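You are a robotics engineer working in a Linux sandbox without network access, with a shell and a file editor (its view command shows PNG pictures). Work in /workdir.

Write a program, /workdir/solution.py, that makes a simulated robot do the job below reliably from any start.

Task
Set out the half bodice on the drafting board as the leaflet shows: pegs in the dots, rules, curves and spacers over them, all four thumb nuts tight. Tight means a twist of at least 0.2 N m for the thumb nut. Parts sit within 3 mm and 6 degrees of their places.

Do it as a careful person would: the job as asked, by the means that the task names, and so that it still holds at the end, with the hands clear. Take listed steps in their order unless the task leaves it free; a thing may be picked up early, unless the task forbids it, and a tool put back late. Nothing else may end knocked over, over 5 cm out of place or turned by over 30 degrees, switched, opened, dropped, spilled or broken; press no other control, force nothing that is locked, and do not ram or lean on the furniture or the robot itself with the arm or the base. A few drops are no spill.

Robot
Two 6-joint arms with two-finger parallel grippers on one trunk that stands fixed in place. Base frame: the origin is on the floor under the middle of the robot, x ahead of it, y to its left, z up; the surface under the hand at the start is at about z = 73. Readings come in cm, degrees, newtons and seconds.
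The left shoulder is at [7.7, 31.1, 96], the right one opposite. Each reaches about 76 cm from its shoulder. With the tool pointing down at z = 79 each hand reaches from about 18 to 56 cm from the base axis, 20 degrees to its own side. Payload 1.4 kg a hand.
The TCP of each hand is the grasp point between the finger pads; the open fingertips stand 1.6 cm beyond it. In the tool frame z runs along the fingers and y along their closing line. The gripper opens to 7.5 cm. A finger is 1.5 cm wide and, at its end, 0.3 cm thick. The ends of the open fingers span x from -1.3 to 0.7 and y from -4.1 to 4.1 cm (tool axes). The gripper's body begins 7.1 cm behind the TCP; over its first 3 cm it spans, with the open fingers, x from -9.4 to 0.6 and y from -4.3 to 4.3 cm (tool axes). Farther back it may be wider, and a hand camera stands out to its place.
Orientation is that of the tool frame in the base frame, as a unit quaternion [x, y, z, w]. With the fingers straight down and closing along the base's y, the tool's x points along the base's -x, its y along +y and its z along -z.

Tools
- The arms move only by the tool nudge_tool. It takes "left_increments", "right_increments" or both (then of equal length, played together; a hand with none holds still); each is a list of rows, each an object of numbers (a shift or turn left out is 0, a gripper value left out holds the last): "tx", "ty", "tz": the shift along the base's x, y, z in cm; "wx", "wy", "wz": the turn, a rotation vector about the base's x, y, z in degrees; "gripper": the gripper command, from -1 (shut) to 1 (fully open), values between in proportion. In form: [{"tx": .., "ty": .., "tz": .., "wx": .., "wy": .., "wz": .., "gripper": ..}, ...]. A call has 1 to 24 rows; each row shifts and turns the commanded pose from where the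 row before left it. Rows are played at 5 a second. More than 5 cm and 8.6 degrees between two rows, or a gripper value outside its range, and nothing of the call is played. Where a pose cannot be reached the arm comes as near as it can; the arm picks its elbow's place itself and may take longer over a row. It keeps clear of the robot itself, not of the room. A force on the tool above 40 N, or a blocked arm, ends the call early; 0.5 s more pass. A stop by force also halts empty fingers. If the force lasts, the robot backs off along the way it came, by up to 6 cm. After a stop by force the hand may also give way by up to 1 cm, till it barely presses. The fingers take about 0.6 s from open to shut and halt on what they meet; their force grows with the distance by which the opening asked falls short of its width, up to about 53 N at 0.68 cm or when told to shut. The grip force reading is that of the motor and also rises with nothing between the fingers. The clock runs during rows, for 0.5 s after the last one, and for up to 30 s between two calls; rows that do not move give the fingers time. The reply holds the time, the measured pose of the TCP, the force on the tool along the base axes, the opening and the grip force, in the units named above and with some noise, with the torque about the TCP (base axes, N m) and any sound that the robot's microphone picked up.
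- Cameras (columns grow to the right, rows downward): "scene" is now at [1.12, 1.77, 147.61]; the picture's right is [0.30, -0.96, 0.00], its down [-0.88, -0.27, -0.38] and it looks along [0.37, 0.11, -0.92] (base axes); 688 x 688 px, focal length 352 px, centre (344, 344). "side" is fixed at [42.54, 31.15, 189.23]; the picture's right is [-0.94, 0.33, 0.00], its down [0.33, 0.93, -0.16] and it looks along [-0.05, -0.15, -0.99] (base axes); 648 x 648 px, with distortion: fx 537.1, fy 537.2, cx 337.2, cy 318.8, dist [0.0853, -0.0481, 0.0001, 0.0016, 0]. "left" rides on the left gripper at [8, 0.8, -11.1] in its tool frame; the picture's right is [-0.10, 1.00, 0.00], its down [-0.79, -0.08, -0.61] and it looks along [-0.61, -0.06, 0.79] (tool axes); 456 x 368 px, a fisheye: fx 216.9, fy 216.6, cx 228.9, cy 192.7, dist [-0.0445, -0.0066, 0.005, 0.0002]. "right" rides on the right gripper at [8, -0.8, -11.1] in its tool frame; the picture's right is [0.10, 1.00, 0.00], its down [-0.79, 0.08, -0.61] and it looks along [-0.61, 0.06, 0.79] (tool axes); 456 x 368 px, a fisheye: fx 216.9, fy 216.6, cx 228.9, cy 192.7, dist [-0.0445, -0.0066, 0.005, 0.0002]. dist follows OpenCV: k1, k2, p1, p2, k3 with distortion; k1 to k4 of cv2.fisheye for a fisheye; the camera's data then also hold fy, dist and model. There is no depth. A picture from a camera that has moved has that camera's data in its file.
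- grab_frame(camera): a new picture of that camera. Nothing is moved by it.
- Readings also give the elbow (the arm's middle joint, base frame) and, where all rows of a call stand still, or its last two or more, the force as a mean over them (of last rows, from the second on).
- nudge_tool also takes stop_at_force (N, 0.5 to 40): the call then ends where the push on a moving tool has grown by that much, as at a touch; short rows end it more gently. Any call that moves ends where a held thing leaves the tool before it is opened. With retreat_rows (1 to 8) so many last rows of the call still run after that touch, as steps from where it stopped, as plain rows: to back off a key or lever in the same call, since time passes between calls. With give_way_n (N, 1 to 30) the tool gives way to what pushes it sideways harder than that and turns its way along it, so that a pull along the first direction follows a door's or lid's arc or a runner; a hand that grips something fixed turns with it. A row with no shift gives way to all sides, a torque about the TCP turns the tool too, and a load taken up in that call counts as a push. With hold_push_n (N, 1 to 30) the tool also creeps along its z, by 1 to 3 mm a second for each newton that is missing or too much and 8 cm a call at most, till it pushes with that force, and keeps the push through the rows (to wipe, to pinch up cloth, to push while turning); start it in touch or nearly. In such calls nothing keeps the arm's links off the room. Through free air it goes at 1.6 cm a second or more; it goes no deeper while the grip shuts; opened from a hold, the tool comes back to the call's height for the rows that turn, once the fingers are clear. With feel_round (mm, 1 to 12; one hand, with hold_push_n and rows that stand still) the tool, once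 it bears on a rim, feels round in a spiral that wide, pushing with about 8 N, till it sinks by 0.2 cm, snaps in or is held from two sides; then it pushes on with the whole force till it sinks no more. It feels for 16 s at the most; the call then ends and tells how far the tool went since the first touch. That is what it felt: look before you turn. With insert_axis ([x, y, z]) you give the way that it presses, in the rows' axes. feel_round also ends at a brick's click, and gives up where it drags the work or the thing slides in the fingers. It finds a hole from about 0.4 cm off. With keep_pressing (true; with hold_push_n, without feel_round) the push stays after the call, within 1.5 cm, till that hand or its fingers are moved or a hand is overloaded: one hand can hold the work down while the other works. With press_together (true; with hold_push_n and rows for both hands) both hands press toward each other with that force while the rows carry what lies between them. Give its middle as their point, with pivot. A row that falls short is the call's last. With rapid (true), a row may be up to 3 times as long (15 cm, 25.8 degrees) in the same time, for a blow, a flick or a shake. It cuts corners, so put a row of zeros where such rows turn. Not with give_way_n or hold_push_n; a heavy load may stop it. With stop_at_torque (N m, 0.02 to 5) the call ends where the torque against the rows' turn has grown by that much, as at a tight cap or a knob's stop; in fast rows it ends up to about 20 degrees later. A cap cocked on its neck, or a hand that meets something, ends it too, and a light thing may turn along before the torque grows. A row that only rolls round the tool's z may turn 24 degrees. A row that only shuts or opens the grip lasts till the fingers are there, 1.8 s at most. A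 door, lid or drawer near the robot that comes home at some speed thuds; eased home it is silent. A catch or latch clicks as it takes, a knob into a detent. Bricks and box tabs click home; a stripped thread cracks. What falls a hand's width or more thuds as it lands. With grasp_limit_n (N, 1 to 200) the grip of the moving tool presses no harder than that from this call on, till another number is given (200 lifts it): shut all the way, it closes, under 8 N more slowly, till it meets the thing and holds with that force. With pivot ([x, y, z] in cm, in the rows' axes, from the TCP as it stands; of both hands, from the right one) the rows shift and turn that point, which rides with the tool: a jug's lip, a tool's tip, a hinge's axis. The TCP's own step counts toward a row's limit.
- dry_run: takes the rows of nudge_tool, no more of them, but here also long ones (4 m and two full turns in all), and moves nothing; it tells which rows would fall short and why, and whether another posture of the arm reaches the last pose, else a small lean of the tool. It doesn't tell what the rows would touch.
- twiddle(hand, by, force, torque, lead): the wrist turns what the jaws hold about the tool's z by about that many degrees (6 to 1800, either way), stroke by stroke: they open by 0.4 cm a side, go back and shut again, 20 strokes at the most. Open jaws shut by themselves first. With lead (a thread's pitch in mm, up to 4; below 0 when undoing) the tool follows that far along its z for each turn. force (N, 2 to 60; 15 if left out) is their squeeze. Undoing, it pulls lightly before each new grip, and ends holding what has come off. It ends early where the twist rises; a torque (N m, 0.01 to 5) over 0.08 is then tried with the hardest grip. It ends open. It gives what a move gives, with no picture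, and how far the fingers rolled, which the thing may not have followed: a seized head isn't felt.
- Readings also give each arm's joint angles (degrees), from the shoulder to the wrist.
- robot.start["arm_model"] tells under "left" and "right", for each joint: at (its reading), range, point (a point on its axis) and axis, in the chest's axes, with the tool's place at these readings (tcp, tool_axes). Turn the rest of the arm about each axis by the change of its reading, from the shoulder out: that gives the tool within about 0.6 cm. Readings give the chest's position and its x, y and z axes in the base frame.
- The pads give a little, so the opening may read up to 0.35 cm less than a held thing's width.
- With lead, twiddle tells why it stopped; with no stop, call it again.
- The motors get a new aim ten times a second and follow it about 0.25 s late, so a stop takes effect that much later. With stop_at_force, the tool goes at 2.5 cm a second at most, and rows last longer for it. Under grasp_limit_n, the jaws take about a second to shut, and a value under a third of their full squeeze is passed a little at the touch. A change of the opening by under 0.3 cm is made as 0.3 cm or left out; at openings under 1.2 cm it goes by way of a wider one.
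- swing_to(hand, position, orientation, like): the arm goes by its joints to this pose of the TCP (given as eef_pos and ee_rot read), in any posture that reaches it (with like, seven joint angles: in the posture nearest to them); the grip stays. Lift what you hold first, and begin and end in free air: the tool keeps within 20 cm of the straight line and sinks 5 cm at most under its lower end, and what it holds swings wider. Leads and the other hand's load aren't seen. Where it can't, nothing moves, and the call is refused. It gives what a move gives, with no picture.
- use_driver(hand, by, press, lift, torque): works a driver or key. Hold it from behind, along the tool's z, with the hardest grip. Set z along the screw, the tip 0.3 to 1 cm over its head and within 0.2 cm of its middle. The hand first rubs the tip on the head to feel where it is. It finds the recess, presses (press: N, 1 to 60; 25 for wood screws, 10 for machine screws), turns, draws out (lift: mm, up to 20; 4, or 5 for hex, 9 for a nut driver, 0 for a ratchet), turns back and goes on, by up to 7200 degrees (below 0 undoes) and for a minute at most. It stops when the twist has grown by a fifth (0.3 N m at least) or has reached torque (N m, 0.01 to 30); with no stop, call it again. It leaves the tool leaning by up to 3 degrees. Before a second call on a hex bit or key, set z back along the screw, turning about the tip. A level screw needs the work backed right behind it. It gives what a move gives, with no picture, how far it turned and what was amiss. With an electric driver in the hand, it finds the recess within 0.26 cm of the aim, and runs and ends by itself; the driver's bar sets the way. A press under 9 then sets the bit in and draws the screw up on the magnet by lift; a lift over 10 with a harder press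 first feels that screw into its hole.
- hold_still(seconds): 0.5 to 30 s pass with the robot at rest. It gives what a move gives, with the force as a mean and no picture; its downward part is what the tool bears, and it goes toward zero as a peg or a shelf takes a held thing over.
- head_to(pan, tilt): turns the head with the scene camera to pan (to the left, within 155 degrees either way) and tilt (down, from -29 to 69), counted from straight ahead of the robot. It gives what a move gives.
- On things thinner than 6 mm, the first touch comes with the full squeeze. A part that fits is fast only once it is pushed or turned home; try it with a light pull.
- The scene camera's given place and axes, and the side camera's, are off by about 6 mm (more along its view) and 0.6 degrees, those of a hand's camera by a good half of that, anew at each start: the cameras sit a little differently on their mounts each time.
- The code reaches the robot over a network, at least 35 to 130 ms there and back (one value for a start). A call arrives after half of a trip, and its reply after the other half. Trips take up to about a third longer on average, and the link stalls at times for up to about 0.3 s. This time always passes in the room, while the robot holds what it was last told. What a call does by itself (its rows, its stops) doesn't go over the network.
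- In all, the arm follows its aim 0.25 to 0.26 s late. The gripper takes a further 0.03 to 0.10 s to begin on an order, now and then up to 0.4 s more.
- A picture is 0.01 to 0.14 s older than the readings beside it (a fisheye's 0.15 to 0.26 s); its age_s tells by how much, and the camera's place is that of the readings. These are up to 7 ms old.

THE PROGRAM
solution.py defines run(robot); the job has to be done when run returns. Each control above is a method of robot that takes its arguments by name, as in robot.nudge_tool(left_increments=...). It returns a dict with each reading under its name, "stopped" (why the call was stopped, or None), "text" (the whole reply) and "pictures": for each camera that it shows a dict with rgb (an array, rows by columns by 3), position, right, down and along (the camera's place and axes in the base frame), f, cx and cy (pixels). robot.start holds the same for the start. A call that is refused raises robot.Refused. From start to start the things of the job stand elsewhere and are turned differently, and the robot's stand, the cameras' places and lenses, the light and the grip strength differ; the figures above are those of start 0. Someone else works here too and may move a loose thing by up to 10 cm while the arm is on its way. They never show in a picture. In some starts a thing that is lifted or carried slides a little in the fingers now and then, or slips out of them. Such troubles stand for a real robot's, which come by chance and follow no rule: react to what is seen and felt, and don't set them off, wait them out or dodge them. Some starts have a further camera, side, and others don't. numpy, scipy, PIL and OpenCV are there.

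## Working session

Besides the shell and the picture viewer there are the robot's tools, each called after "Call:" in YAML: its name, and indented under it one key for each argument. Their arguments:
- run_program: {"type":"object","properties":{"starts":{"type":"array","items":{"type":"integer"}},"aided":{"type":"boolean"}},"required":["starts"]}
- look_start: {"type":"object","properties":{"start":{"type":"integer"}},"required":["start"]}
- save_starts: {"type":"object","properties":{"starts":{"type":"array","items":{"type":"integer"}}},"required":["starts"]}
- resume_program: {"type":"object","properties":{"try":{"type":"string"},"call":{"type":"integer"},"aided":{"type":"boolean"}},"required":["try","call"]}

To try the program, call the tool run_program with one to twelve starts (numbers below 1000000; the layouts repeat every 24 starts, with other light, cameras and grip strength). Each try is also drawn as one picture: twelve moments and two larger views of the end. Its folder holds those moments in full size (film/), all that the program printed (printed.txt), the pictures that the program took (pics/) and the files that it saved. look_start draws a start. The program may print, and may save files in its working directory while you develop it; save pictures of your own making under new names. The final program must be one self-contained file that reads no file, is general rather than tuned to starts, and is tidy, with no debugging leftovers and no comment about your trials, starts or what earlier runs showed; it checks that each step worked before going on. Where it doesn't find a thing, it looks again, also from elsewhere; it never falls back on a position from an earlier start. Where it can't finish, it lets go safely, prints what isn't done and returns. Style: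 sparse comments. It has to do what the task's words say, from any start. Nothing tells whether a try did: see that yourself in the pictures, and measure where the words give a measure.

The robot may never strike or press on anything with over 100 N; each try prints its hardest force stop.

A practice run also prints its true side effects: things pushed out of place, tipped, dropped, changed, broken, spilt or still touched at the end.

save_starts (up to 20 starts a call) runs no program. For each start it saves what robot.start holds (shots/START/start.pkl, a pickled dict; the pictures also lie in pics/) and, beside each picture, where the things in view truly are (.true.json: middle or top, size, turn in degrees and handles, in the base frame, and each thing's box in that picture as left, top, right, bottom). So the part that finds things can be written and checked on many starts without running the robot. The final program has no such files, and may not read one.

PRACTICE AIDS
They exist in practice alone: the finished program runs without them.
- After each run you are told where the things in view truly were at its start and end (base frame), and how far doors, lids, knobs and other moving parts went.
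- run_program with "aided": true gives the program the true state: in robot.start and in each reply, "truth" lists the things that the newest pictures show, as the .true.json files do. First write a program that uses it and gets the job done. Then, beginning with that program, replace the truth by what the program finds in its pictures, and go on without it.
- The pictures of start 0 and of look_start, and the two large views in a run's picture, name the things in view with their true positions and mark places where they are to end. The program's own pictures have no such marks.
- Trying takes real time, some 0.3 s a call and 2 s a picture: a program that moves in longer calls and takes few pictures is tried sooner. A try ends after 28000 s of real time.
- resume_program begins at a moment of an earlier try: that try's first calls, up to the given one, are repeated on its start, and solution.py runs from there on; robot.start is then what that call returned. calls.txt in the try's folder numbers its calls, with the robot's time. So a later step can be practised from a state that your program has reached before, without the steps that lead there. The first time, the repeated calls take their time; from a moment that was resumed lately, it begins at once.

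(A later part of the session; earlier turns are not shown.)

```bash
cd /workdir && cat src/g_plan.py src/h_stock.py
```

```text
# ---------------------------------------------------------------- choosing grips

TILTS = rad([-20, -10, 0, 10, 20, 28, 35, 42, 48, 51, 54])
NUT_HOLD = 0.55


def hand_over(tilt):
    """The tool's pose with the fingertips on the ground and the pads around the origin."""
    R = pointing(0, tilt)
    middle = R @ (np.interp(deg(tilt), (-22, 0, 45), (TIP_BACK, 0, TIP_FRONT)), 0, TIP_Z)
    lowest = min((R @ (x, 0, TIP_Z))[2] for x in (TIP_FRONT, TIP_BACK))
    short = np.interp(deg(tilt), (48, 54), (0, 0.45))
    return pose(R, (-middle[0] - short, 0, -lowest))


def grips(shape):
    """Tool poses in the part's frame, and what each costs."""
    hands = np.array([hand_over(tilt) for tilt in TILTS])
    costs = (deg(TILTS) / 22) ** 2 + 1.0 * (TILTS < 0) + 0.5 * np.maximum(deg(TILTS) - 48, 0)
    if shape.round:
        return lift(RACK_TOP - PEG_IN_RACK if shape is PEG else 0) @ hands, costs
    off_centre = norm(shape.spine, axis=1)
    bend = np.abs(np.gradient(np.unwrap(shape.headings))) / 0.5
    by_hole = norm(shape.spine[:, None] - shape.holes, axis=2).min(1)
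    k = np.flatnonzero((off_centre < 7) & (bend < 0.25) & (by_hole > 0.9))[::2]
    ways = [0] if shape.reversible else [0, np.pi]
    spots = np.concatenate([flat(*shape.spine[k].T, shape.headings[k] + way) for way in ways])
    spot_costs = np.tile((off_centre[k] / 3) ** 2 + 5 * bend[k] + 0.5 * (by_hole[k] < 2), len(ways))
    return (spots[:, None] @ hands).reshape(-1, 4, 4), (spot_costs[:, None] + costs).ravel()


def turns(shape):
    """The turns that leave the part looking the same."""
    return flat(0, 0, 0, rad(np.arange(0, 360, 10 if shape.round else 180 if shape.reversible else 360)))


def gape(shape):
    return shape.width + (1.6 if shape is PEG else 1.0)


def pose_costs(arm, relief, T, opening):
    """What it costs to come straight down to each of the poses T."""
    shape, T = T.shape[:-2], T.reshape(-1, 4, 4)
    costs = np.full(len(T), np.inf)
    k = np.flatnonzero(slack(arm.solve(T, 0)) > -8)
    if len(k):
        q = arm.solve(T[k], 2)
        high = lift(np.maximum(CARRY + 1.6 - T[k, 2, 3], 2)) @ T[k]
        over = arm.solve(high, 2)
        room, straight = np.minimum(slack(q), slack(over)), np.maximum(56 - deg(np.minimum(q, over)[:, 2]), 0) / 8
        k, q, room, straight = (a[room > 0] for a in (k, q, room, straight))
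    if len(k):
        costs[k] = relief.crowding(T[k], opening) + 3 / (1 + room / 3) + straight + 0.3 * q[:, 5] ** 2 + 2 * q[:, 4] ** 2
    return costs.reshape(shape)


def grip_costs(arm, relief, shape, places, G, opening):
    """For each place of the part and each grip: the cost, and the part's pose turned to suit."""
    turned = places[..., None, :, :] @ turns(shape)
    costs = pose_costs(arm, relief, turned[..., None, :, :] @ G, opening)
    return costs.min(-2), np.take_along_axis(turned, costs.argmin(-2)[..., None, None], -3)


def round_nut(seat, yaw, grip, height=NUT_HOLD):
    """The tool's pose round a nut that stands at that height over its seat."""
    return flat(*seat[:3, 3], yaw) @ lift(height) @ grip


def turning_room(arm, relief, seat, grip):
    """The longest row of yaws, clockwise, through which the hand can turn a nut."""
    x, y = seat[:2, 3] - arm.foot[:2]
    yaws = np.arctan2(y, x) + rad(np.arange(100, -101, -5))
    T = round_nut(seat, yaws, grip)
    free = np.isfinite(relief.crowding(T, gape(NUT))) & (off_plate(apply(T, BODY)) > 1.3)
    free &= np.minimum(slack(arm.solve(T)), slack(arm.solve(lift(2) @ T))) > 4
    return max((row[good] for row, good in zip(*(np.split(a, np.flatnonzero(~free)) for a in (yaws, free)))), key=len)


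def put_costs(arm, relief, shape, goal, G):
    """The same for the goal. A rule may lean on its pins so that the hand clears the plate; a nut needs room to turn."""
    if shape is NUT:
        rooms = [turning_room(arm, relief, goal, grip) for grip in G]
        ends = np.array([flat(*goal[:3, 3], yaws[max(len(yaws) // 2 - 6, 0)] if len(yaws) else 0) for yaws in rooms])
        strokes = np.array([40 / len(yaws) if len(yaws) > 6 else np.inf for yaws in rooms])
        return strokes + (deg(TILTS) / 8) ** 2 + pose_costs(arm, relief, ends @ G, gape(NUT)), ends
    leans = np.zeros(1) if shape.round else np.array([0, -4, 4, -7, 7])
    first, axis = shape.holes[0], unit(shape.holes[-1] - shape.holes[0])
    goals = goal @ shift(first) @ pose(rot(np.outer(rad(leans), axis))) @ shift(-first)
    costs, ends = grip_costs(arm, relief, shape, goals, G, shape.width + 0.7)
    costs += (leans[:, None] / 4) ** 2 + (deg(np.arccos(-G[:, 2, 2].clip(-1, 1))) / 22) ** 2
    return costs.min(0), ends[costs.argmin(0), np.arange(len(G))]


class Leg:
    """One move of a part: the arm, the tool's pose in the part's frame, the part's pose at both ends.

    It seats the part, lays it down for a new grip ("relay") or drags it with a fingertip to where it can be gripped.
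    """

    def __init__(self, kind, cost, arm, grip, start, end):
        self.kind, self.cost, self.arm, self.grip, self.start, self.end = kind, cost, arm, grip, start, end


def resting_places(board, relief, shape):
    """Bare spots of the board where a part can be laid down for a new grip."""
    yaws = [0] if shape.round else rad(np.arange(0, 180 if shape.reversible else 360, 22.5))
    x, y, yaw = grid(np.arange(-15, 20, 2.5), np.arange(-6, 10, 2.5), yaws).T
    places = board @ flat(x, y, 0, yaw)
    return places[relief.depth(apply(places, np.vstack([shape.outline[::2], shape.holes])), 3) < 0.1]


def plan(arms, relief, board, thing, goal):
    """The first leg of the cheapest way to bring a thing to goal, directly or by way of the board."""
    shape = thing.shape
    G, own = grips(shape)
    picks = {arm: grip_costs(arm, relief, shape, thing.pose, G, gape(shape)) for arm in arms}
    puts = {arm: put_costs(arm, relief, shape, goal, G) for arm in arms}
    legs = []
    for arm in arms:
        costs = own + picks[arm][0] + puts[arm][0]
        k = costs.argmin()
        legs.append(Leg("seat", costs[k], arm, G[k], picks[arm][1][k], puts[arm][1][k]))
    if shape is not PEG and min(leg.cost for leg in legs) > 8:
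        places = resting_places(board, relief, shape)
        onward = np.full(len(places), 60.0)
        for arm in arms:
            costs = own + puts[arm][0]
            k = promising(costs, G)
            if len(k) and len(places):
                onward = np.minimum(onward, (costs[k] + grip_costs(arm, relief, shape, places, G[k], gape(shape))[0]).min(1))
        keep = np.argsort(onward + 0.1 * norm(places[:, :3, 3] - board[:3, 3], axis=1))[:200]
        for arm in arms:
            costs = own + picks[arm][0]
            k = promising(costs, G)
            if len(k) and len(keep):
                there, ends = grip_costs(arm, relief, shape, places[keep], G[k], gape(shape))
                total = 5 + costs[k] + there + onward[keep, None]
                i, j = np.unravel_index(total.argmin(), total.shape)
                legs.append(Leg("relay", total[i, j], arm, G[k[j]], picks[arm][1][k[j]], ends[i, j]))
    best, ease = min(legs, key=lambda leg: leg.cost), min((own + picks[arm][0]).min() for arm in arms)
    if shape is not PEG and (np.isinf(best.cost) or ease > 9 and shape is not NUT):
        drag = min(drags(arms, relief, thing), key=lambda leg: leg.cost, default=best)
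        if drag.cost < ease + 3 or np.isinf(best.cost):
            best, drag.cost = drag, drag.cost + 20
    return best if np.isfinite(best.cost) else None


def drags(arms, relief, thing):
    """Ways to drag a thing over free ground, with the shut fingers' lowest corner on its top."""
    shape, start = thing.shape, thing.pose
    ways = np.concatenate([ring(0, length, 16)[0] for length in (3, 6, 9)])
    swept = apply(shift(np.linspace(0.2, 1, 9)[:, None, None] * ways) @ start, shape.outline[::2])
    ways = ways[relief.depth(swept, 1).max(0) < 0.1]
    if not len(ways):
        return
    G, own = grips(shape)
    k = np.argsort(own)[:40]
    onward = np.min([own[k] + grip_costs(arm, relief, shape, shift(ways) @ start, G[k], gape(shape))[0] for arm in arms], (0, 2))
    best = np.argsort(onward + 0.1 * norm(ways, axis=1))[:12]
    ways, onward = ways[best], onward[best]
    yaw, lean, spin = rad(grid(np.arange(-90, 91, 15), (15, 25, 35, 43, 50, 56), np.arange(-75, 76, 25))).T
    top = apply(start, shape.spine[norm(shape.spine, axis=1).argmin()] + shape.height * UP)
    for arm in arms:
        R = pointing(np.arctan2(*(top - arm.foot)[1::-1]) + yaw, lean) @ about(2, spin)
        corners = apply(pose(R), finger_points(0, FINGER[:1]))
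        weights = np.exp(-20 * corners[..., 2:])
        T = pose(R, top - (weights * corners).sum(1) / weights.sum(1))
        costs = pose_costs(arm, relief, T, 0) + (deg(lean) / 50) ** 2
        k = np.argsort(costs)[:30]
        on_the_way = pose_costs(arm, relief, shift(np.array([0.3, 0.65, 1])[:, None, None, None] * ways[:, None]) @ T[k], 0)
        total = (costs[k] + on_the_way.mean(0)) / 2 + onward[:, None]
        i, j = np.unravel_index(total.argmin(), total.shape)
        yield Leg("drag", total[i, j], arm, inv(start) @ T[k[j]], start, shift(ways[i]) @ start)


def promising(costs, G):
    """The cheapest few grips, no two of them much alike."""
    chosen = []
    for k in np.argsort(costs)[:np.isfinite(costs).sum()]:
        if len(chosen) < 8 and all(norm(G[k, :3, 3] - G[j, :3, 3]) / 2 + norm(G[k, :3, :3] - G[j, :3, :3]) * 2.5 > 1 for j in chosen):
            chosen.append(k)
    return np.array(chosen, int)


# ---------------------------------------------------------------- finding the loose things

def find_pegs(picture, centre, radius):
    """Likely poses of upright pegs round centre, the best first."""
    side = unit(np.cross(UP, picture.place[:3, 3] - centre))
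    shaft = np.outer(np.linspace(1.9, 4.3, 7), UP)
    ends = np.outer((0.2, 0.7, 5.0, 5.4), UP)
    X = np.vstack([shaft - 0.15 * side, shaft + 0.15 * side, shaft - 0.75 * side, shaft + 0.75 * side, ends])
    weights = np.r_[[1 / 14] * 14, [-1 / 18] * 18]
    steps = np.arange(-radius, radius, 0.15)
    places = centre + vec(steps[:, None], steps, 0)
    gold = np.minimum(picture.colour(GOLD, True) / 0.2, 1) * picture.open
    score = (picture.sample(gold, picture.pixel(places[:, :, None] + X)) @ weights).astype(np.float32)
    score = cv2.GaussianBlur(score, (0, 0), 1)
    return [shift(places[p]) for p in summits(score, 17, 0.35)]


def right_way_round(picture, shape, T):
    """Turn a rule end for end if its middle hole shows at the other place."""
    if shape.lopsided:
        spots = apply(T, np.array([1, -1])[:, None, None] * (shape.holes[1] + ring(0, 0.2, 6)[0]) + UP * THICK)
        beside = spots + 0.8 * (T @ flat(0, 0, 0, shape.headings[0]))[:3, 1] * np.array([1, -1] * 3)[:, None]
        level = picture.sample(picture.grey, picture.pixel(spots)) / (picture.sample(picture.grey, picture.pixel(beside)) + 1)
        here, there = level.mean(1)
        if picture.shows(spots).all() and there < min(here - 0.1, 0.85):
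            return T @ flat(0, 0, 0, np.pi)
    return T


def find_lying(picture, shape, area, z):
    return (find_discs if shape.round else find_slabs)(picture, shape, area, z)


def least_share(shape):
    """How much of a thing's outline has to be made out."""
    return {PEG: 0.32, SPACER: 0.32, NUT: 0.42}.get(shape, 0.5)


def apart(A, B):
    return norm(A[:2, 3] - B[:2, 3])


class Stock(Table):
    def __init__(self, robot):
        super().__init__(robot)
        self.things = [Thing(name, shape) for name, (shape, _) in PARTS.items()]
        for name, shape, count in (("peg", PEG, 5), ("nut", NUT, 4), ("spacer", SPACER, 3)):
            self.things += [Thing(name, shape) for _ in range(count)]
        self.letdowns = []

    def loose(self, shape):
        return [thing for thing in self.things if thing.shape is shape and thing.place is None]

    def doubts(self, shape, T):
        """How often such a thing was looked for at T in vain."""
        return sum(sought is shape and apart(T, spot) < 1.5 for sought, spot in self.letdowns)

    def on_board(self, T):
        return (np.abs((inv(self.board) @ T)[:2, 3]) < BOARD[2, :2]).all()

    def spot_lying(self, picture, shape, area):
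        """Poses of such things on the table or on the board, the likeliest first."""
        everything = picture.open.copy()
        hide_prism(picture, apply(self.board, BOARD), TOP - 0.5, TOP)
        found = find_lying(picture, shape, area, TABLE)
        picture.open = everything - picture.open
        found += [(score, T) for score, T in find_lying(picture, shape, area, TOP) if self.on_board(T)
                  and norm(apply(self.board, list(PINS.values()))[:, :2] - T[:2, 3], axis=1).min() > 1.2]
        picture.open = everything
        found = [(score - 0.1 * self.doubts(shape, T), T) for score, T in found]
        return [T for score, T in sorted(found, key=lambda item: -item[0]) if score > (0.7 if shape is NUT else 0.45)]

    def locate(self, picture, things, area):
        shape = things[0].shape
        for thing, T in zip(things, self.spot_lying(picture, shape, area)):
            T = picture.fit_part(shape, T, T, (1e-4, 1e-4, 0.03, 0.3, 0.3, 1e-3), (2, 1.5))[0]
            thing.pose = right_way_round(picture, shape, T)
            hide_thing(picture, shape, T, -0.1)

    def take_stock(self):
        """Find all that is not yet in its place, with the head camera."""
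        picture = self.scene()
        self.follow_board(picture)
        hide_prism(picture, apply(self.leaflet, LEAFLET), TABLE, LEAFLET_TOP)
        self.hide_known(picture, only_placed=True)
        for shape in [shape for shape, _ in PARTS.values()] + [PEG, NUT, SPACER]:
            if shape is PEG:
                self.spot_rack(picture)
            elif self.loose(shape):
                for thing in self.loose(shape):
                    thing.pose = None
                self.locate(picture, self.loose(shape), WORK_AREA)
        note("stock", [(t.name, None if t.pose is None else t.pose[:3, 3]) for t in self.things if t.place is None])  #D

    def spot_rack(self, picture):
        rack = find_rack(picture)
        if rack is None:
            return
        if self.rack is not None and rack[:3, 0] @ self.rack[:3, 0] < 0:
            rack = rack @ flat(0, 0, 0, np.pi)
        for k, peg in enumerate(thing for thing in self.things if thing.shape is PEG):
            if not peg.lifted:
                peg.pose = shift(apply(rack, (4.0 * k - 8, 0, PEG_IN_RACK - TABLE)))
        self.rack = rack
        hide_prism(picture, apply(rack, RACK * (1, 0.8, 1)), TABLE + 1, RACK_TOP + (1.5 if self.loose(PEG) else 0))

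    def nudge_rack(self, step, measured):
        self.rack = step @ self.rack
        for peg in self.loose(PEG):
            if peg is not measured and not peg.lifted:
                peg.pose = step @ peg.pose

    def hunt(self, shape):
        """Go over the table with the hand cameras for a thing that the head camera does not show."""
        lost = sorted(self.loose(shape), key=lambda thing: thing.pose is not None)[:1]
        lost[0].pose = None
        for arm in self.arms:
            for heading, reach in grid((-35, -5, 25, 55), (30, 46)):
                T = from_polar(arm, (reach, arm.side * rad(heading), 91, 0, rad(5), 0))
                if T[1, 3] < WORK_AREA[1][0] or np.isinf(pose_costs(arm, self.relief(), T, 7.5)):
                    continue
                self.travel(arm, T, 7.5)
                arm.hold()
                picture = arm.look()
                hide_prism(picture, apply(self.leaflet, LEAFLET), TABLE, TABLE + 18)
                self.hide_known(picture)
                if shape is PEG:
                    self.spot_rack(picture)
                else:
                    self.locate(picture, lost, [(c - 16, c + 16) for c in T[:2, 3]])
                if lost[0].pose is not None:
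                    return
        self.letdowns = []

    def sight(self, arm, thing, search):
        """Measure a loose thing with the hand camera. Someone may have moved it, a rule even along itself."""
        picture, shape, known = arm.look(), thing.shape, thing.pose
        self.hide_known(picture, only_placed=True)
        x, y, z = known[:3, 3]
        guesses = []
        if not shape.round:
            yaws = yaw_of(known) + rad(np.arange(-30, 31, 3))
            guesses = [T for _, T in find_slabs(picture, shape, ((x - 11, x + 11), (y - 11, y + 11)), z, yaws)[:3]]
        elif search and shape is PEG:
            guesses = find_pegs(picture, known[:3, 3], 3)
        elif shape is SPACER:
            guesses = [T for _, T in match_rims(picture, shape, known, 3)[:3]]
        elif search:
            guesses = [T for _, T in find_discs(picture, shape, ((x - 4, x + 4), (y - 4, y + 4)), z)[:3]]
        others = [other.pose for other in self.loose(shape) if other.pose is not None]
        doubt = (rad(0.2), rad(0.2), 1e-4 if shape.round else 0.04, 0.4, 0.4, {NUT: 0.2, SPACER: 0.1}.get(shape, 0.03))
        floor, fits = z + (1.5 if shape is PEG else -0.1), []
        for guess in sorted(guesses, key=lambda T: apart(T, known))[:3] + [known]:
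            if all(apart(guess, other) >= apart(guess, known) for other in others):
                T, share, count = picture.fit_part(shape, guess, guess @ lift(shape.height), doubt, (6, 4, 2.5, 1.5), floor)
                note("sight", picture, thing, T, share, count, "moved", (T[:2, 3] - known[:2, 3]) * 10, deg(wrap(yaw_of(T) - yaw_of(known))))  #D
                if share > least_share(shape) and count >= 7:
                    fits.append((count * (1.25 - 0.25 / share) + 4 * (apart(T, known) < 0.7), T))
                    if shape.round:
                        break
        if not fits:
            self.letdowns.append((shape, known))
            raise Trouble(f"the {thing.name} is not where it was")
        thing.pose = right_way_round(picture, shape, levelled(max(fits, key=lambda fit: fit[0])[1], z))
        if shape is PEG and search and not thing.lifted:
            self.nudge_rack(shift((thing.pose - known)[:3, 3]), thing)
```

```bash
cd /workdir && cat src/i_hands.py src/j_job.py
```

```text
# ---------------------------------------------------------------- taking and putting

PAD = np.array([[0.0, 0.0, 1.2]])
SLIDES = [(0.4, 0), (-0.4, 0), (0.8, 0), (-0.8, 0), (0, 3), (0, -3), (0, 6), (0, -6)]
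PECKS = vec((0, 0, 1, -1, 0, 0, 2, -2), (0, 0, 0, 0, 0.8, -0.8, 0, 0), 0) * 0.12


def gripped(grip, start, tool):
    """A part's pose in the tool's frame once the jaws have squared it up between them."""
    off = shift(-PAD[0]) @ inv(start @ grip) @ tool @ shift(PAD[0])
    kept = pose(about(1, rotvec(off[:3, :3])[1]), off[:3, 3] * (1, 0, 1))
    return inv(grip @ shift(PAD[0]) @ kept @ shift(-PAD[0]))


def turned_like(shape, T, model):
    """T, turned as near to model as the part's symmetry allows."""
    if shape.round:
        return flat(*T[:3, 3], yaw_of(model))
    turned = T @ turns(shape)
    return turned[np.abs(wrap(yaw_of(turned) - yaw_of(model))).argmin()]


def holding(arm, shape):
    return abs(arm.opening - shape.width + 0.12) < 0.35


class Hands(Stock):
    def approach(self, leg, thing):
        """Bring the fingertips just over a thing, by sight. Gives its pose; None if it lies otherwise than planned."""
        arm, shape = leg.arm, thing.shape
        opening = 0 if leg.kind == "drag" else gape(shape)
        tips = lowest_corner(leg.grip, opening)
        self.travel(arm, lift(max(CARRY - leg.start[2, 3] - tips, shape.height - tips + 2.5)) @ leg.start @ leg.grip, opening)
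        arm.hold()
        self.sight(arm, thing, True)
        for attempt in range(5):
            start = turned_like(shape, thing.pose, leg.start)
            if (apart(start, leg.start) > 1.5 or abs(wrap(yaw_of(start) - yaw_of(leg.start))) > rad(10)
                    or slack(arm.solve(start @ leg.grip)) < -2):
                self.rise(arm)
                return None
            T = lift(shape.height - tips + 0.8) @ start @ leg.grip
            if attempt == 4 or attempt and norm((apply(T, PAD) - apply(arm.tool, PAD))[:, :2]) < 0.25:
                return start
            if attempt:
                arm.line(lift(2) @ T, rest=0)
            arm.line(T, rest=3)
            self.sight(arm, thing, False)

    @staticmethod
    def come_down(arm, T):
        """Land at T from above; the joints' friction is taken up better each time."""
        for attempt in range(3):
            if attempt:
                arm.line(lift(1.8) @ T, rest=0)
            arm.line(T, speed=1.3, rest=3)
            note("land", (apply(arm.tool, PAD) - apply(T, PAD))[0] * 10)  #D
            if norm((apply(arm.tool, PAD) - apply(T, PAD))[0, :2]) < 0.25:
                return

    def take(self, leg, thing, start):
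        """Grip a thing, with the fingertips down on what it stands on, and lift it."""
        arm, shape = leg.arm, thing.shape
        T = start @ leg.grip
        ground = lowest_corner(T, gape(shape))
        grounded = shape is not PEG or not thing.lifted
        self.come_down(arm, arm.raised(T, 0.45 * grounded, PAD))
        over = arm.touch(ground) if grounded else 0
        if over > 0.6:
            raise Trouble(f"the fingers came down on something beside the {thing.name}")
        arm.hold(5, opening=0)
        note("grip", thing.name, "over", over, "off", (apply(arm.tool, PAD) - apply(T, PAD))[0] * 10, "width", arm.opening)  #D
        if not holding(arm, shape):
            raise Trouble(f"the fingers did not close on the {thing.name}")
        settled = lift(grounded * (ground - lowest_corner(arm.tool, arm.opening))) @ arm.tool
        arm.gripped = gripped(leg.grip, start, settled)
        arm.load, arm.origin = (thing, arm.gripped), settled @ arm.gripped
        thing.lifted = True
        if shape is PEG:
            arm.line(lift(2.2) @ arm.tool, speed=0.7, rest=0, free=False)
        self.rise(arm)

    def drag(self, leg, thing, start):
        arm, way = leg.arm, (leg.end - leg.start)[:3, 3]
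        T = start @ leg.grip
        self.come_down(arm, arm.raised(T, 0.45, PAD))
        over = arm.touch(lowest_corner(T, 0))
        note("drag", over, way, (arm.tool - T)[:3, 3] * 10)  #D
        arm.line(shift(way - 0.8 * UP) @ arm.tool, speed=0.6, rest=1, free=False)
        note("dragged", (arm.tool - T)[:3, 3] - way, arm.reply[arm.hand + "_ft_force"])  #D
        thing.pose = shift(way) @ start
        self.rise(arm)
        arm.hold()
        self.sight(arm, thing, True)

    def rise(self, arm):
        T = arm.tool
        lowest = apply(T, PAD)[0, 2] - 0.5 if arm.load is None else (T @ arm.load[1])[2, 3]
        if lowest < CARRY - 0.5:
            arm.line(lift(CARRY - lowest) @ T, rest=0)

    def let_go(self, arm, opening):
        arm.hold(4, opening=opening)
        arm.load = None
        self.rise(arm)

    @staticmethod
    def see_peg(arm, picture):
        """A peg is loose in the rack, so its tip may hang to one side. Close over its hole the tip cannot be told from it."""
        T, ahead = arm.tool @ arm.load[1], about(2, yaw_of(arm.tool))[:, 0]
        if T[2, 3] > TOP + 1.8:
            slide = np.clip(picture.peg_tip(T, ahead), -1, 1)
            T = pose(rot(np.cross(ahead, UP) * slide / PEG_LENGTH) @ T[:3, :3], T[:3, 3] + slide * ahead)
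            note("held", picture, arm.load[0], T, 1.0, 0, "slide", slide * 10, "lean", deg(ahead @ T[:3, 2]))  #D
            truth_note("peg")  #D
            arm.load = arm.load[0], inv(arm.tool) @ T

    @staticmethod
    def see_load(arm, picture):
        """Measure how the load sits in the fingers; it may have slid or tipped between the pads."""
        thing, tool = arm.load[0], arm.tool
        shape = thing.shape
        frame = pose(about(2, yaw_of(tool)), apply(tool, PAD)[0])
        doubt = (rad(0.4), rad(1.2), 1e-4 if shape.round else rad(0.7), 0.2, 0.1, 0.04)

        def fit(start):
            return picture.fit_part(shape, start, frame, doubt, (3, 2, 1.5))

        expected, moved = tool @ arm.gripped, False
        T, share, count = fit(expected)
        if share <= 0.92:
            starts = [frame @ pose(about(1, rad(tip)), (slide, 0, 0)) @ inv(frame) @ expected for slide, tip in SLIDES]
            rival = max(map(fit, starts), key=lambda result: result[2])
            moved = (0.75 if shape.round else 0.9) * rival[2] - 3 > count
            if moved:
                unslid = fit(shift(frame[:3, 0] * (frame[:3, 0] @ (expected - rival[0])[:3, 3])) @ rival[0])
                T, share, count = rival if rival[2] > unslid[2] + 4 else unslid
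        note("held", picture, thing, T, share, count, [int(moved)], "moved", (inv(frame) @ T @ inv(expected) @ frame)[:3, 3] * 10, deg(rotvec((inv(frame) @ T @ inv(expected) @ frame)[:3, :3])))  #D
        if share > (0.36 if shape is SPACER else 0.45):
            arm.load = thing, inv(tool) @ T
            if moved:
                arm.gripped = arm.load[1]

    def check_load(self, arm):
        thing = arm.load[0]
        if not holding(arm, thing.shape):
            raise Trouble(f"the {thing.name} slipped out of the fingers")
        picture = arm.look()
        (self.see_peg if thing.shape is PEG else self.see_load)(arm, picture)
        return picture

    def inspect(self, arm, board):
        """From one picture: how the load sits in the fingers, and where the board is. board is where it was last seen."""
        thing, picture = arm.load[0], self.check_load(arm)
        hide_thing(picture, thing.shape, arm.tool @ arm.load[1])
        self.hide_known(picture, thing)
        seen = self.see_board(picture)
        note("board", picture, None, seen, *picture.quality[:2], "moved", None if seen is None else apply(seen @ inv(self.board), arm.tool[:3, 3]) * 10 - arm.tool[:3, 3] * 10)  #D
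        if seen is None and picture.shows(apply(self.board, LINES[0])).sum() > 80:
            raise Trouble("the board is not where it was")
        return board if seen is None else seen

    def carry_over(self, arm, T):
        self.travel(arm, lift(max(CARRY - T[2, 3], 3)) @ T @ inv(arm.load[1]))
        arm.hold()

    def lay_down(self, arm, end):
        thing = arm.load[0]
        self.carry_over(arm, end)
        self.check_load(arm)
        arm.line(lift(2.0 if thing.shape is PEG else 1.0) @ end @ inv(arm.load[1]))
        self.push_down(arm, end)
        thing.pose = levelled(arm.tool @ arm.load[1], end[2, 3])
        self.let_go(arm, gape(thing.shape))

    def line_up(self, arm, board, entry, mouths):
        """Bring the load's holes right over the mouths, by sight. Gives the board's pose as last seen."""
        shape = arm.load[0].shape
        gap = 0.5 + 0.022 * norm(mouths[-1] - mouths[0])
        for attempt in range(7):
            points, targets = apply(arm.load[1], shape.holes), apply(board, mouths)
            step, _, miss = arm.wrist_step(points, targets)
            over = (apply(arm.tool, points) - targets)[:, 2].min()
            note("aim", "step", deg(step), "miss", miss * 10, "over", over)  #D
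            if not 0.5 * gap < over < gap + 0.7 or np.abs(step).max() > rad(1.5):
                hover = arm.raised(board @ entry @ inv(arm.load[1]), gap, points)
                if over < gap + 1.5:
                    arm.line(lift(2) @ hover, rest=0)
                arm.line(hover, rest=3)
            elif miss < 0.07 or attempt == 6:
                break
            else:
                arm.trim(points, targets, 0.04)
            board = self.inspect(arm, board)
        return board

    def seat(self, leg, thing, place):
        """Bring the held thing's holes onto the pins, or a peg's tip into its hole."""
        arm, shape = leg.arm, thing.shape
        end = inv(self.board) @ leg.end
        order = norm((apply(end, shape.holes)[:, None] - place.mouths)[..., :2], axis=2).argmin(1)
        mouths = place.mouths[order] - 0.05 * UP
        span = mouths[-1] - mouths[0]
        entry = pose(rot(np.cross(span, UP) * span[2] / (span @ span + 1e-9)) @ end[:3, :3])
        entry[:3, 3] = (mouths - apply(entry, shape.holes))[[0, -1]].mean(0)
        self.carry_over(arm, leg.end)
        board = self.inspect(arm, self.board)
        for peck in PECKS @ about(2, yaw_of(leg.end @ leg.grip) - yaw_of(board)).T:
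            board = self.line_up(arm, board, shift(peck) @ entry, mouths + peck)
            points, targets = apply(arm.load[1], shape.holes), apply(board, mouths)
            z = targets[:, 2].mean()
            depth = z - arm.dip(points.mean(0), z - 0.55)
            shallowest = (targets - apply(arm.tool, points))[:, 2].min()
            note("dip", depth, shallowest, arm.arc_misses(arm.q, points, targets).ravel() * 10, arm.reply[arm.hand + "_ft_force"])  #D
            if shape is NUT and depth > 0.07 and self.catch_thread(arm, board @ end, z):
                return board @ end
            if shape is not NUT and depth > 0.25 and self.push_home(arm, board @ end, z, shape.holes[place.studs[order]]):
                return board @ end
            arm.look(); note("MISSED", thing.name); truth_note(thing.name)  #D
            height = apply(arm.tool, points)[:, 2].mean()
            if z - height < 0.55:
                higher = inv(arm.tool) @ lift(0.7 * np.clip(shallowest - 0.08, -0.4, 0.4)) @ arm.tool
                arm.gripped, arm.load = higher @ arm.gripped, (thing, higher @ arm.load[1])
            arm.line(lift(z + 3 - height) @ arm.tool, rest=2)
            board = self.inspect(arm, board)
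        raise Trouble(f"the {thing.name} does not go on")

    def push_down(self, arm, goal):
        """Lower the load to goal in short steps. Gives how far over it the load stops."""
        held = arm.load[1]
        left = (arm.tool @ held)[2, 3] - goal[2, 3]
        for _ in range(8):
            arm.line(lift(max(left - 1.1, -0.5)) @ goal @ inv(held), speed=0.6, rest=1, free=False)
            before, left = left, (arm.tool @ held)[2, 3] - goal[2, 3]
            note("down", left, (inv(goal) @ arm.tool @ held)[:2, 3] * 10, deg(rotvec((inv(goal) @ arm.tool @ held)[:3, :3])), arm.reply[arm.hand + "_ft_force"])  #D
            if left > before - 0.15 or left < 0.05:
                break
        return left

    def push_home(self, arm, goal, z, on_studs):
        """Push the load down from the mouths at height z. A hole may catch on a stud's ledge and has to be rocked off it."""
        if arm.load[0].shape is PEG:
            return self.push_down(arm, lift(0.2) @ goal) < 0.4
        left, held = self.push_down(arm, goal), arm.load[1]
        for force in (4, 6, 7) if len(on_studs) and goal[2, 3] + left < z - 0.55 else ():
            arm.look(); truth_note(arm.load[0].name)  #D
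            for point in apply(held, on_studs):
                arm.rock(point, force)
            note("rocked", force, (arm.tool @ held)[2, 3] - goal[2, 3], (inv(goal) @ arm.tool @ held)[:2, 3] * 10)  #D
            if apart(arm.tool @ held, goal) > 0.9:
                return False
            left = self.push_down(arm, goal)
            if left < 0.2:
                break
        return left < 0.3 and apart(arm.tool @ held, goal) < 0.5

    def catch_thread(self, arm, seat, stud_top):
        """Turn the held nut with a light push. True if it has sunk onto its stud."""
        held = arm.load[1]
        yaws = turning_room(arm, self.relief(arm.load[0]), seat, inv(held))
        height = stud_top - seat[2, 3]
        wind(arm, seat, inv(held), yaws[-1] if len(yaws) else nut_yaw(arm, seat) - 0.5, (height - 0.5, height - 0.8), free=False)
        sunk = stud_top - (arm.tool @ held)[2, 3]
        note("thread", sunk, (inv(seat) @ arm.tool @ held)[:2, 3] * 10, arm.reply[arm.hand + "_ft_force"], arm.reply[arm.hand + "_moment"])  #D
        return sunk > 0.35 and apart(arm.tool @ held, seat) < 0.5

    def confirm(self, arm, thing):
        """Let go, and look whether the thing lies in its place."""
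        shape = thing.shape
        self.let_go(arm, shape.width + 0.8)
        for _ in range(2):
            arm.hold()
            picture = arm.look()
            fingers = picture.open.copy()
            self.hide_known(picture)
            board = self.see_board(picture)
            goal = (self.board if board is None else board) @ thing.place.pose
            picture.open = fingers
            doubt = (rad(1), rad(1), 1e-4 if shape.round else rad(1), 0.2, 0.2, 0.2)
            T, share, count = picture.fit_part(shape, goal, goal, doubt, (4, 2.5, 1.5), TOP)
            note("confirm", picture, thing, T, share, count, board is not None, (inv(goal) @ T)[:3, 3] * 10, deg(rotvec((inv(goal) @ T)[:3, :3])))  #D
            truth_note(thing.name)  #D
            if share > least_share(shape) or thing.tight:
                return
            arm.line(lift(4) @ arm.tool)
        thing.place = None
        raise Trouble(f"the {thing.name} does not lie in its place")

    def run_down(self, thing):
        """Screw a nut down, stroke by stroke, and tighten it."""
        relief, seat, (G, own) = self.relief(thing), thing.pose, grips(NUT)
        options = [(arm, grip, turning_room(arm, relief, seat, grip), cost + 0.7 * arm.parked)
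                   for arm in self.arms for grip, cost in zip(G, own)]
        arm, grip, yaws, _ = min(options, key=lambda option: option[3] + 80 / (len(option[2]) + 0.01))
        if len(yaws) < 5:
            raise Trouble("there is no room to turn the nut")
        yaws = yaws[thing.spared:max(len(yaws) - thing.spared, thing.spared + 4)]
        note("strokes", arm.hand, deg(lean_of(grip @ pose(about(1, np.pi)))), deg(yaws[0] - yaws[-1]), deg(arm.solve(round_nut(seat, yaws[[0, -1]], grip))).round().tolist())  #D
        if apart(arm.tool @ inv(grip), seat) > 0.5 or abs(arm.tool[2, 2] - grip[2, 2]) > 0.01 or not holding(arm, NUT):
            self.clear_hands()
            self.travel(arm, round_nut(seat, yaws[0], grip, 4.5), gape(NUT) + 1.2)
            arm.line(round_nut(seat, yaws[0], grip), speed=1.0)
        snug, begun = False, thing.turned
        while thing.turned < begun + rad(3000):
            if not any(wind(arm, seat, grip, yaws[0], rapid=True, free=thing.turned < rad(500), regrip=gape(NUT)) for _ in range(2)):
                thing.spared += 2
                raise Trouble("the hand could not swing round the nut")
            note("back", (arm.tool @ inv(grip))[:3, 3] - seat[:3, 3], arm.opening)  #D
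            if not holding(arm, NUT):
                self.confirm(arm, thing)
                raise Trouble("the fingers missed the nut")
            if snug and tighten(arm, seat, grip):
                thing.tight = True
                return arm
            brisk = thing.turned + yaws[0] - yaws[-1] < rad(1850)
            snug = not wind(arm, seat, grip, yaws[-1], rapid=brisk, rest=0, free=False, stop_at_torque=0.25)
            thing.turned += yaws[0] - nut_yaw(arm, seat)
            note("cw", deg(thing.turned), (arm.tool @ inv(grip))[:3, 3] - seat[:3, 3], arm.opening, arm.reply[arm.hand + "_ft_force"], arm.reply[arm.hand + "_moment"])  #D
        raise Trouble("the nut does not get tight")

    def set_aside(self, arm):
        """Lay the load on the bare board, or else back where it came from."""
        thing, held = arm.load
        self.rise(arm)
        self.follow_board(self.scene())
        relief = self.relief(thing)
        costs, ends = grip_costs(arm, relief, thing.shape, resting_places(self.board, relief, thing.shape), inv(held)[None], gape(thing.shape))
        self.lay_down(arm, ends[costs.argmin(), 0] if np.isfinite(costs).any() else arm.origin)

    def clear_hands(self):
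        for arm in self.arms:
            if arm.load is not None and holding(arm, arm.load[0].shape):
                self.set_aside(arm)
            elif not arm.parked:
                self.let_go(arm, arm.opening + 1 if arm.opening > 0.4 else 0)


def nut_yaw(arm, seat):
    x, y = seat[:2, 3] - arm.foot[:2]
    return np.arctan2(y, x) + wrap(yaw_of(arm.tool) + np.pi - np.arctan2(y, x))


def wind(arm, seat, grip, yaw, heights=(NUT_HOLD, NUT_HOLD), rapid=False, rest=1, **options):
    """Swing the hand round a stud."""
    start = nut_yaw(arm, seat)
    n = int(abs(deg(yaw - start)) / (14 if rapid else 7.5)) + 2
    t = (np.arange(1, n + 1) / n + eased(n)) / 2 if rapid else np.linspace(0.04, 1, n)
    path = round_nut(seat, start + t * (yaw - start), grip, np.interp(t, (0, 1), heights))
    return arm.follow(arm.solve(path), rest, rapid=rapid, **options)


def tighten(arm, seat, grip):
    """Turn on in small steps till the wrist feels twice the twist that is asked for, on top of its own friction."""
    start, twists = nut_yaw(arm, seat), []
    for step in rad(np.arange(2, 30, 2)):
        arm.follow([arm.solve(round_nut(seat, start - step, grip))], free=False)
        twists.append(arm.reply[arm.hand + "_moment"][2])
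        if min(twists[-2:]) > 0.5 and len(twists) > 1:
            break
    note("tighten", twists)  #D
    return max(twists) > 0.42


# ---------------------------------------------------------------- the job

class Job(Hands):
    def choose(self, place):
        """The thing that is easiest to bring to a place, and the first leg of its way."""
        options = [(plan(self.arms, self.relief(thing), self.board, thing, self.board @ place.pose), thing)
                   for thing in self.loose(place.shape) if thing.pose is not None]
        options = [(leg, thing) for leg, thing in options if leg is not None]
        return min(options, key=lambda o: o[0].cost + 6 * self.doubts(place.shape, o[1].pose), default=(None, None))

    def bring(self, place):
        """Take one leg toward filling a place. Gives the arm that filled it, if one did."""
        leg, thing = self.choose(place)
        if leg is None:
            self.hunt(place.shape)
            leg, thing = self.choose(place)
        if leg is None:
            raise Trouble(f"nothing for {place.name} is in sight and in reach")
        arm = leg.arm
        note("PLAN", place.name, arm.hand, leg.kind, leg.cost, "tilt", deg(lean_of(leg.grip @ pose(about(1, np.pi)))), deg(arm.solve(leg.start @ leg.grip)).round(), deg(arm.solve(leg.end @ leg.grip)).round())  #D
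        start = self.approach(leg, thing)
        if start is None:
            return None
        if leg.kind == "drag":
            return self.drag(leg, thing, start)
        self.take(leg, thing, start)
        if leg.kind == "relay":
            return self.lay_down(arm, leg.end)
        try:
            self.seat(leg, thing, place)
        except Trouble:
            if holding(arm, thing.shape):
                raise
        thing.place, thing.pose, arm.load = place, self.board @ place.pose, None
        return arm

    def set_out(self, place):
        """Fill one place. After any trouble the hands are freed and the table is looked over anew."""
        upset = False
        for _ in range(16):
            checkpoint(self)  #D
            try:
                if upset:
                    self.clear_hands()
                    self.take_stock()
                    upset = False
                arm = None if any(thing.place is place for thing in self.things) else self.bring(place)
                for thing in self.things:
                    if thing.place is place:
                        return self.confirm(self.run_down(thing) if place.shape is NUT else arm, thing)
            except (Trouble, self.robot.Refused) as trouble:
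                note("TROUBLE", trouble)  #D
                print(f"Trying again for {place.name}: {trouble}.")
                upset = True
        raise Trouble(f"{place.name} could not be set")

    def withdraw(self):
        for _ in range(3):
            try:
                self.clear_hands()
                return self.park_all()
            except (Trouble, self.robot.Refused) as trouble:
                print(f"Trying again to withdraw: {trouble}.")


def run(robot):
    job, to_do = Job(robot), list(STEPS)
    try:
        job.survey()
        job.take_stock()
        while to_do:
            job.set_out(to_do[0])
            to_do.pop(0)
        print("The half bodice is set out and its nuts are tight.")
    except Exception as trouble:
        print(f"Gave up: {trouble}. Not done: {', '.join(place.name for place in to_do)}.")
    job.withdraw()
```

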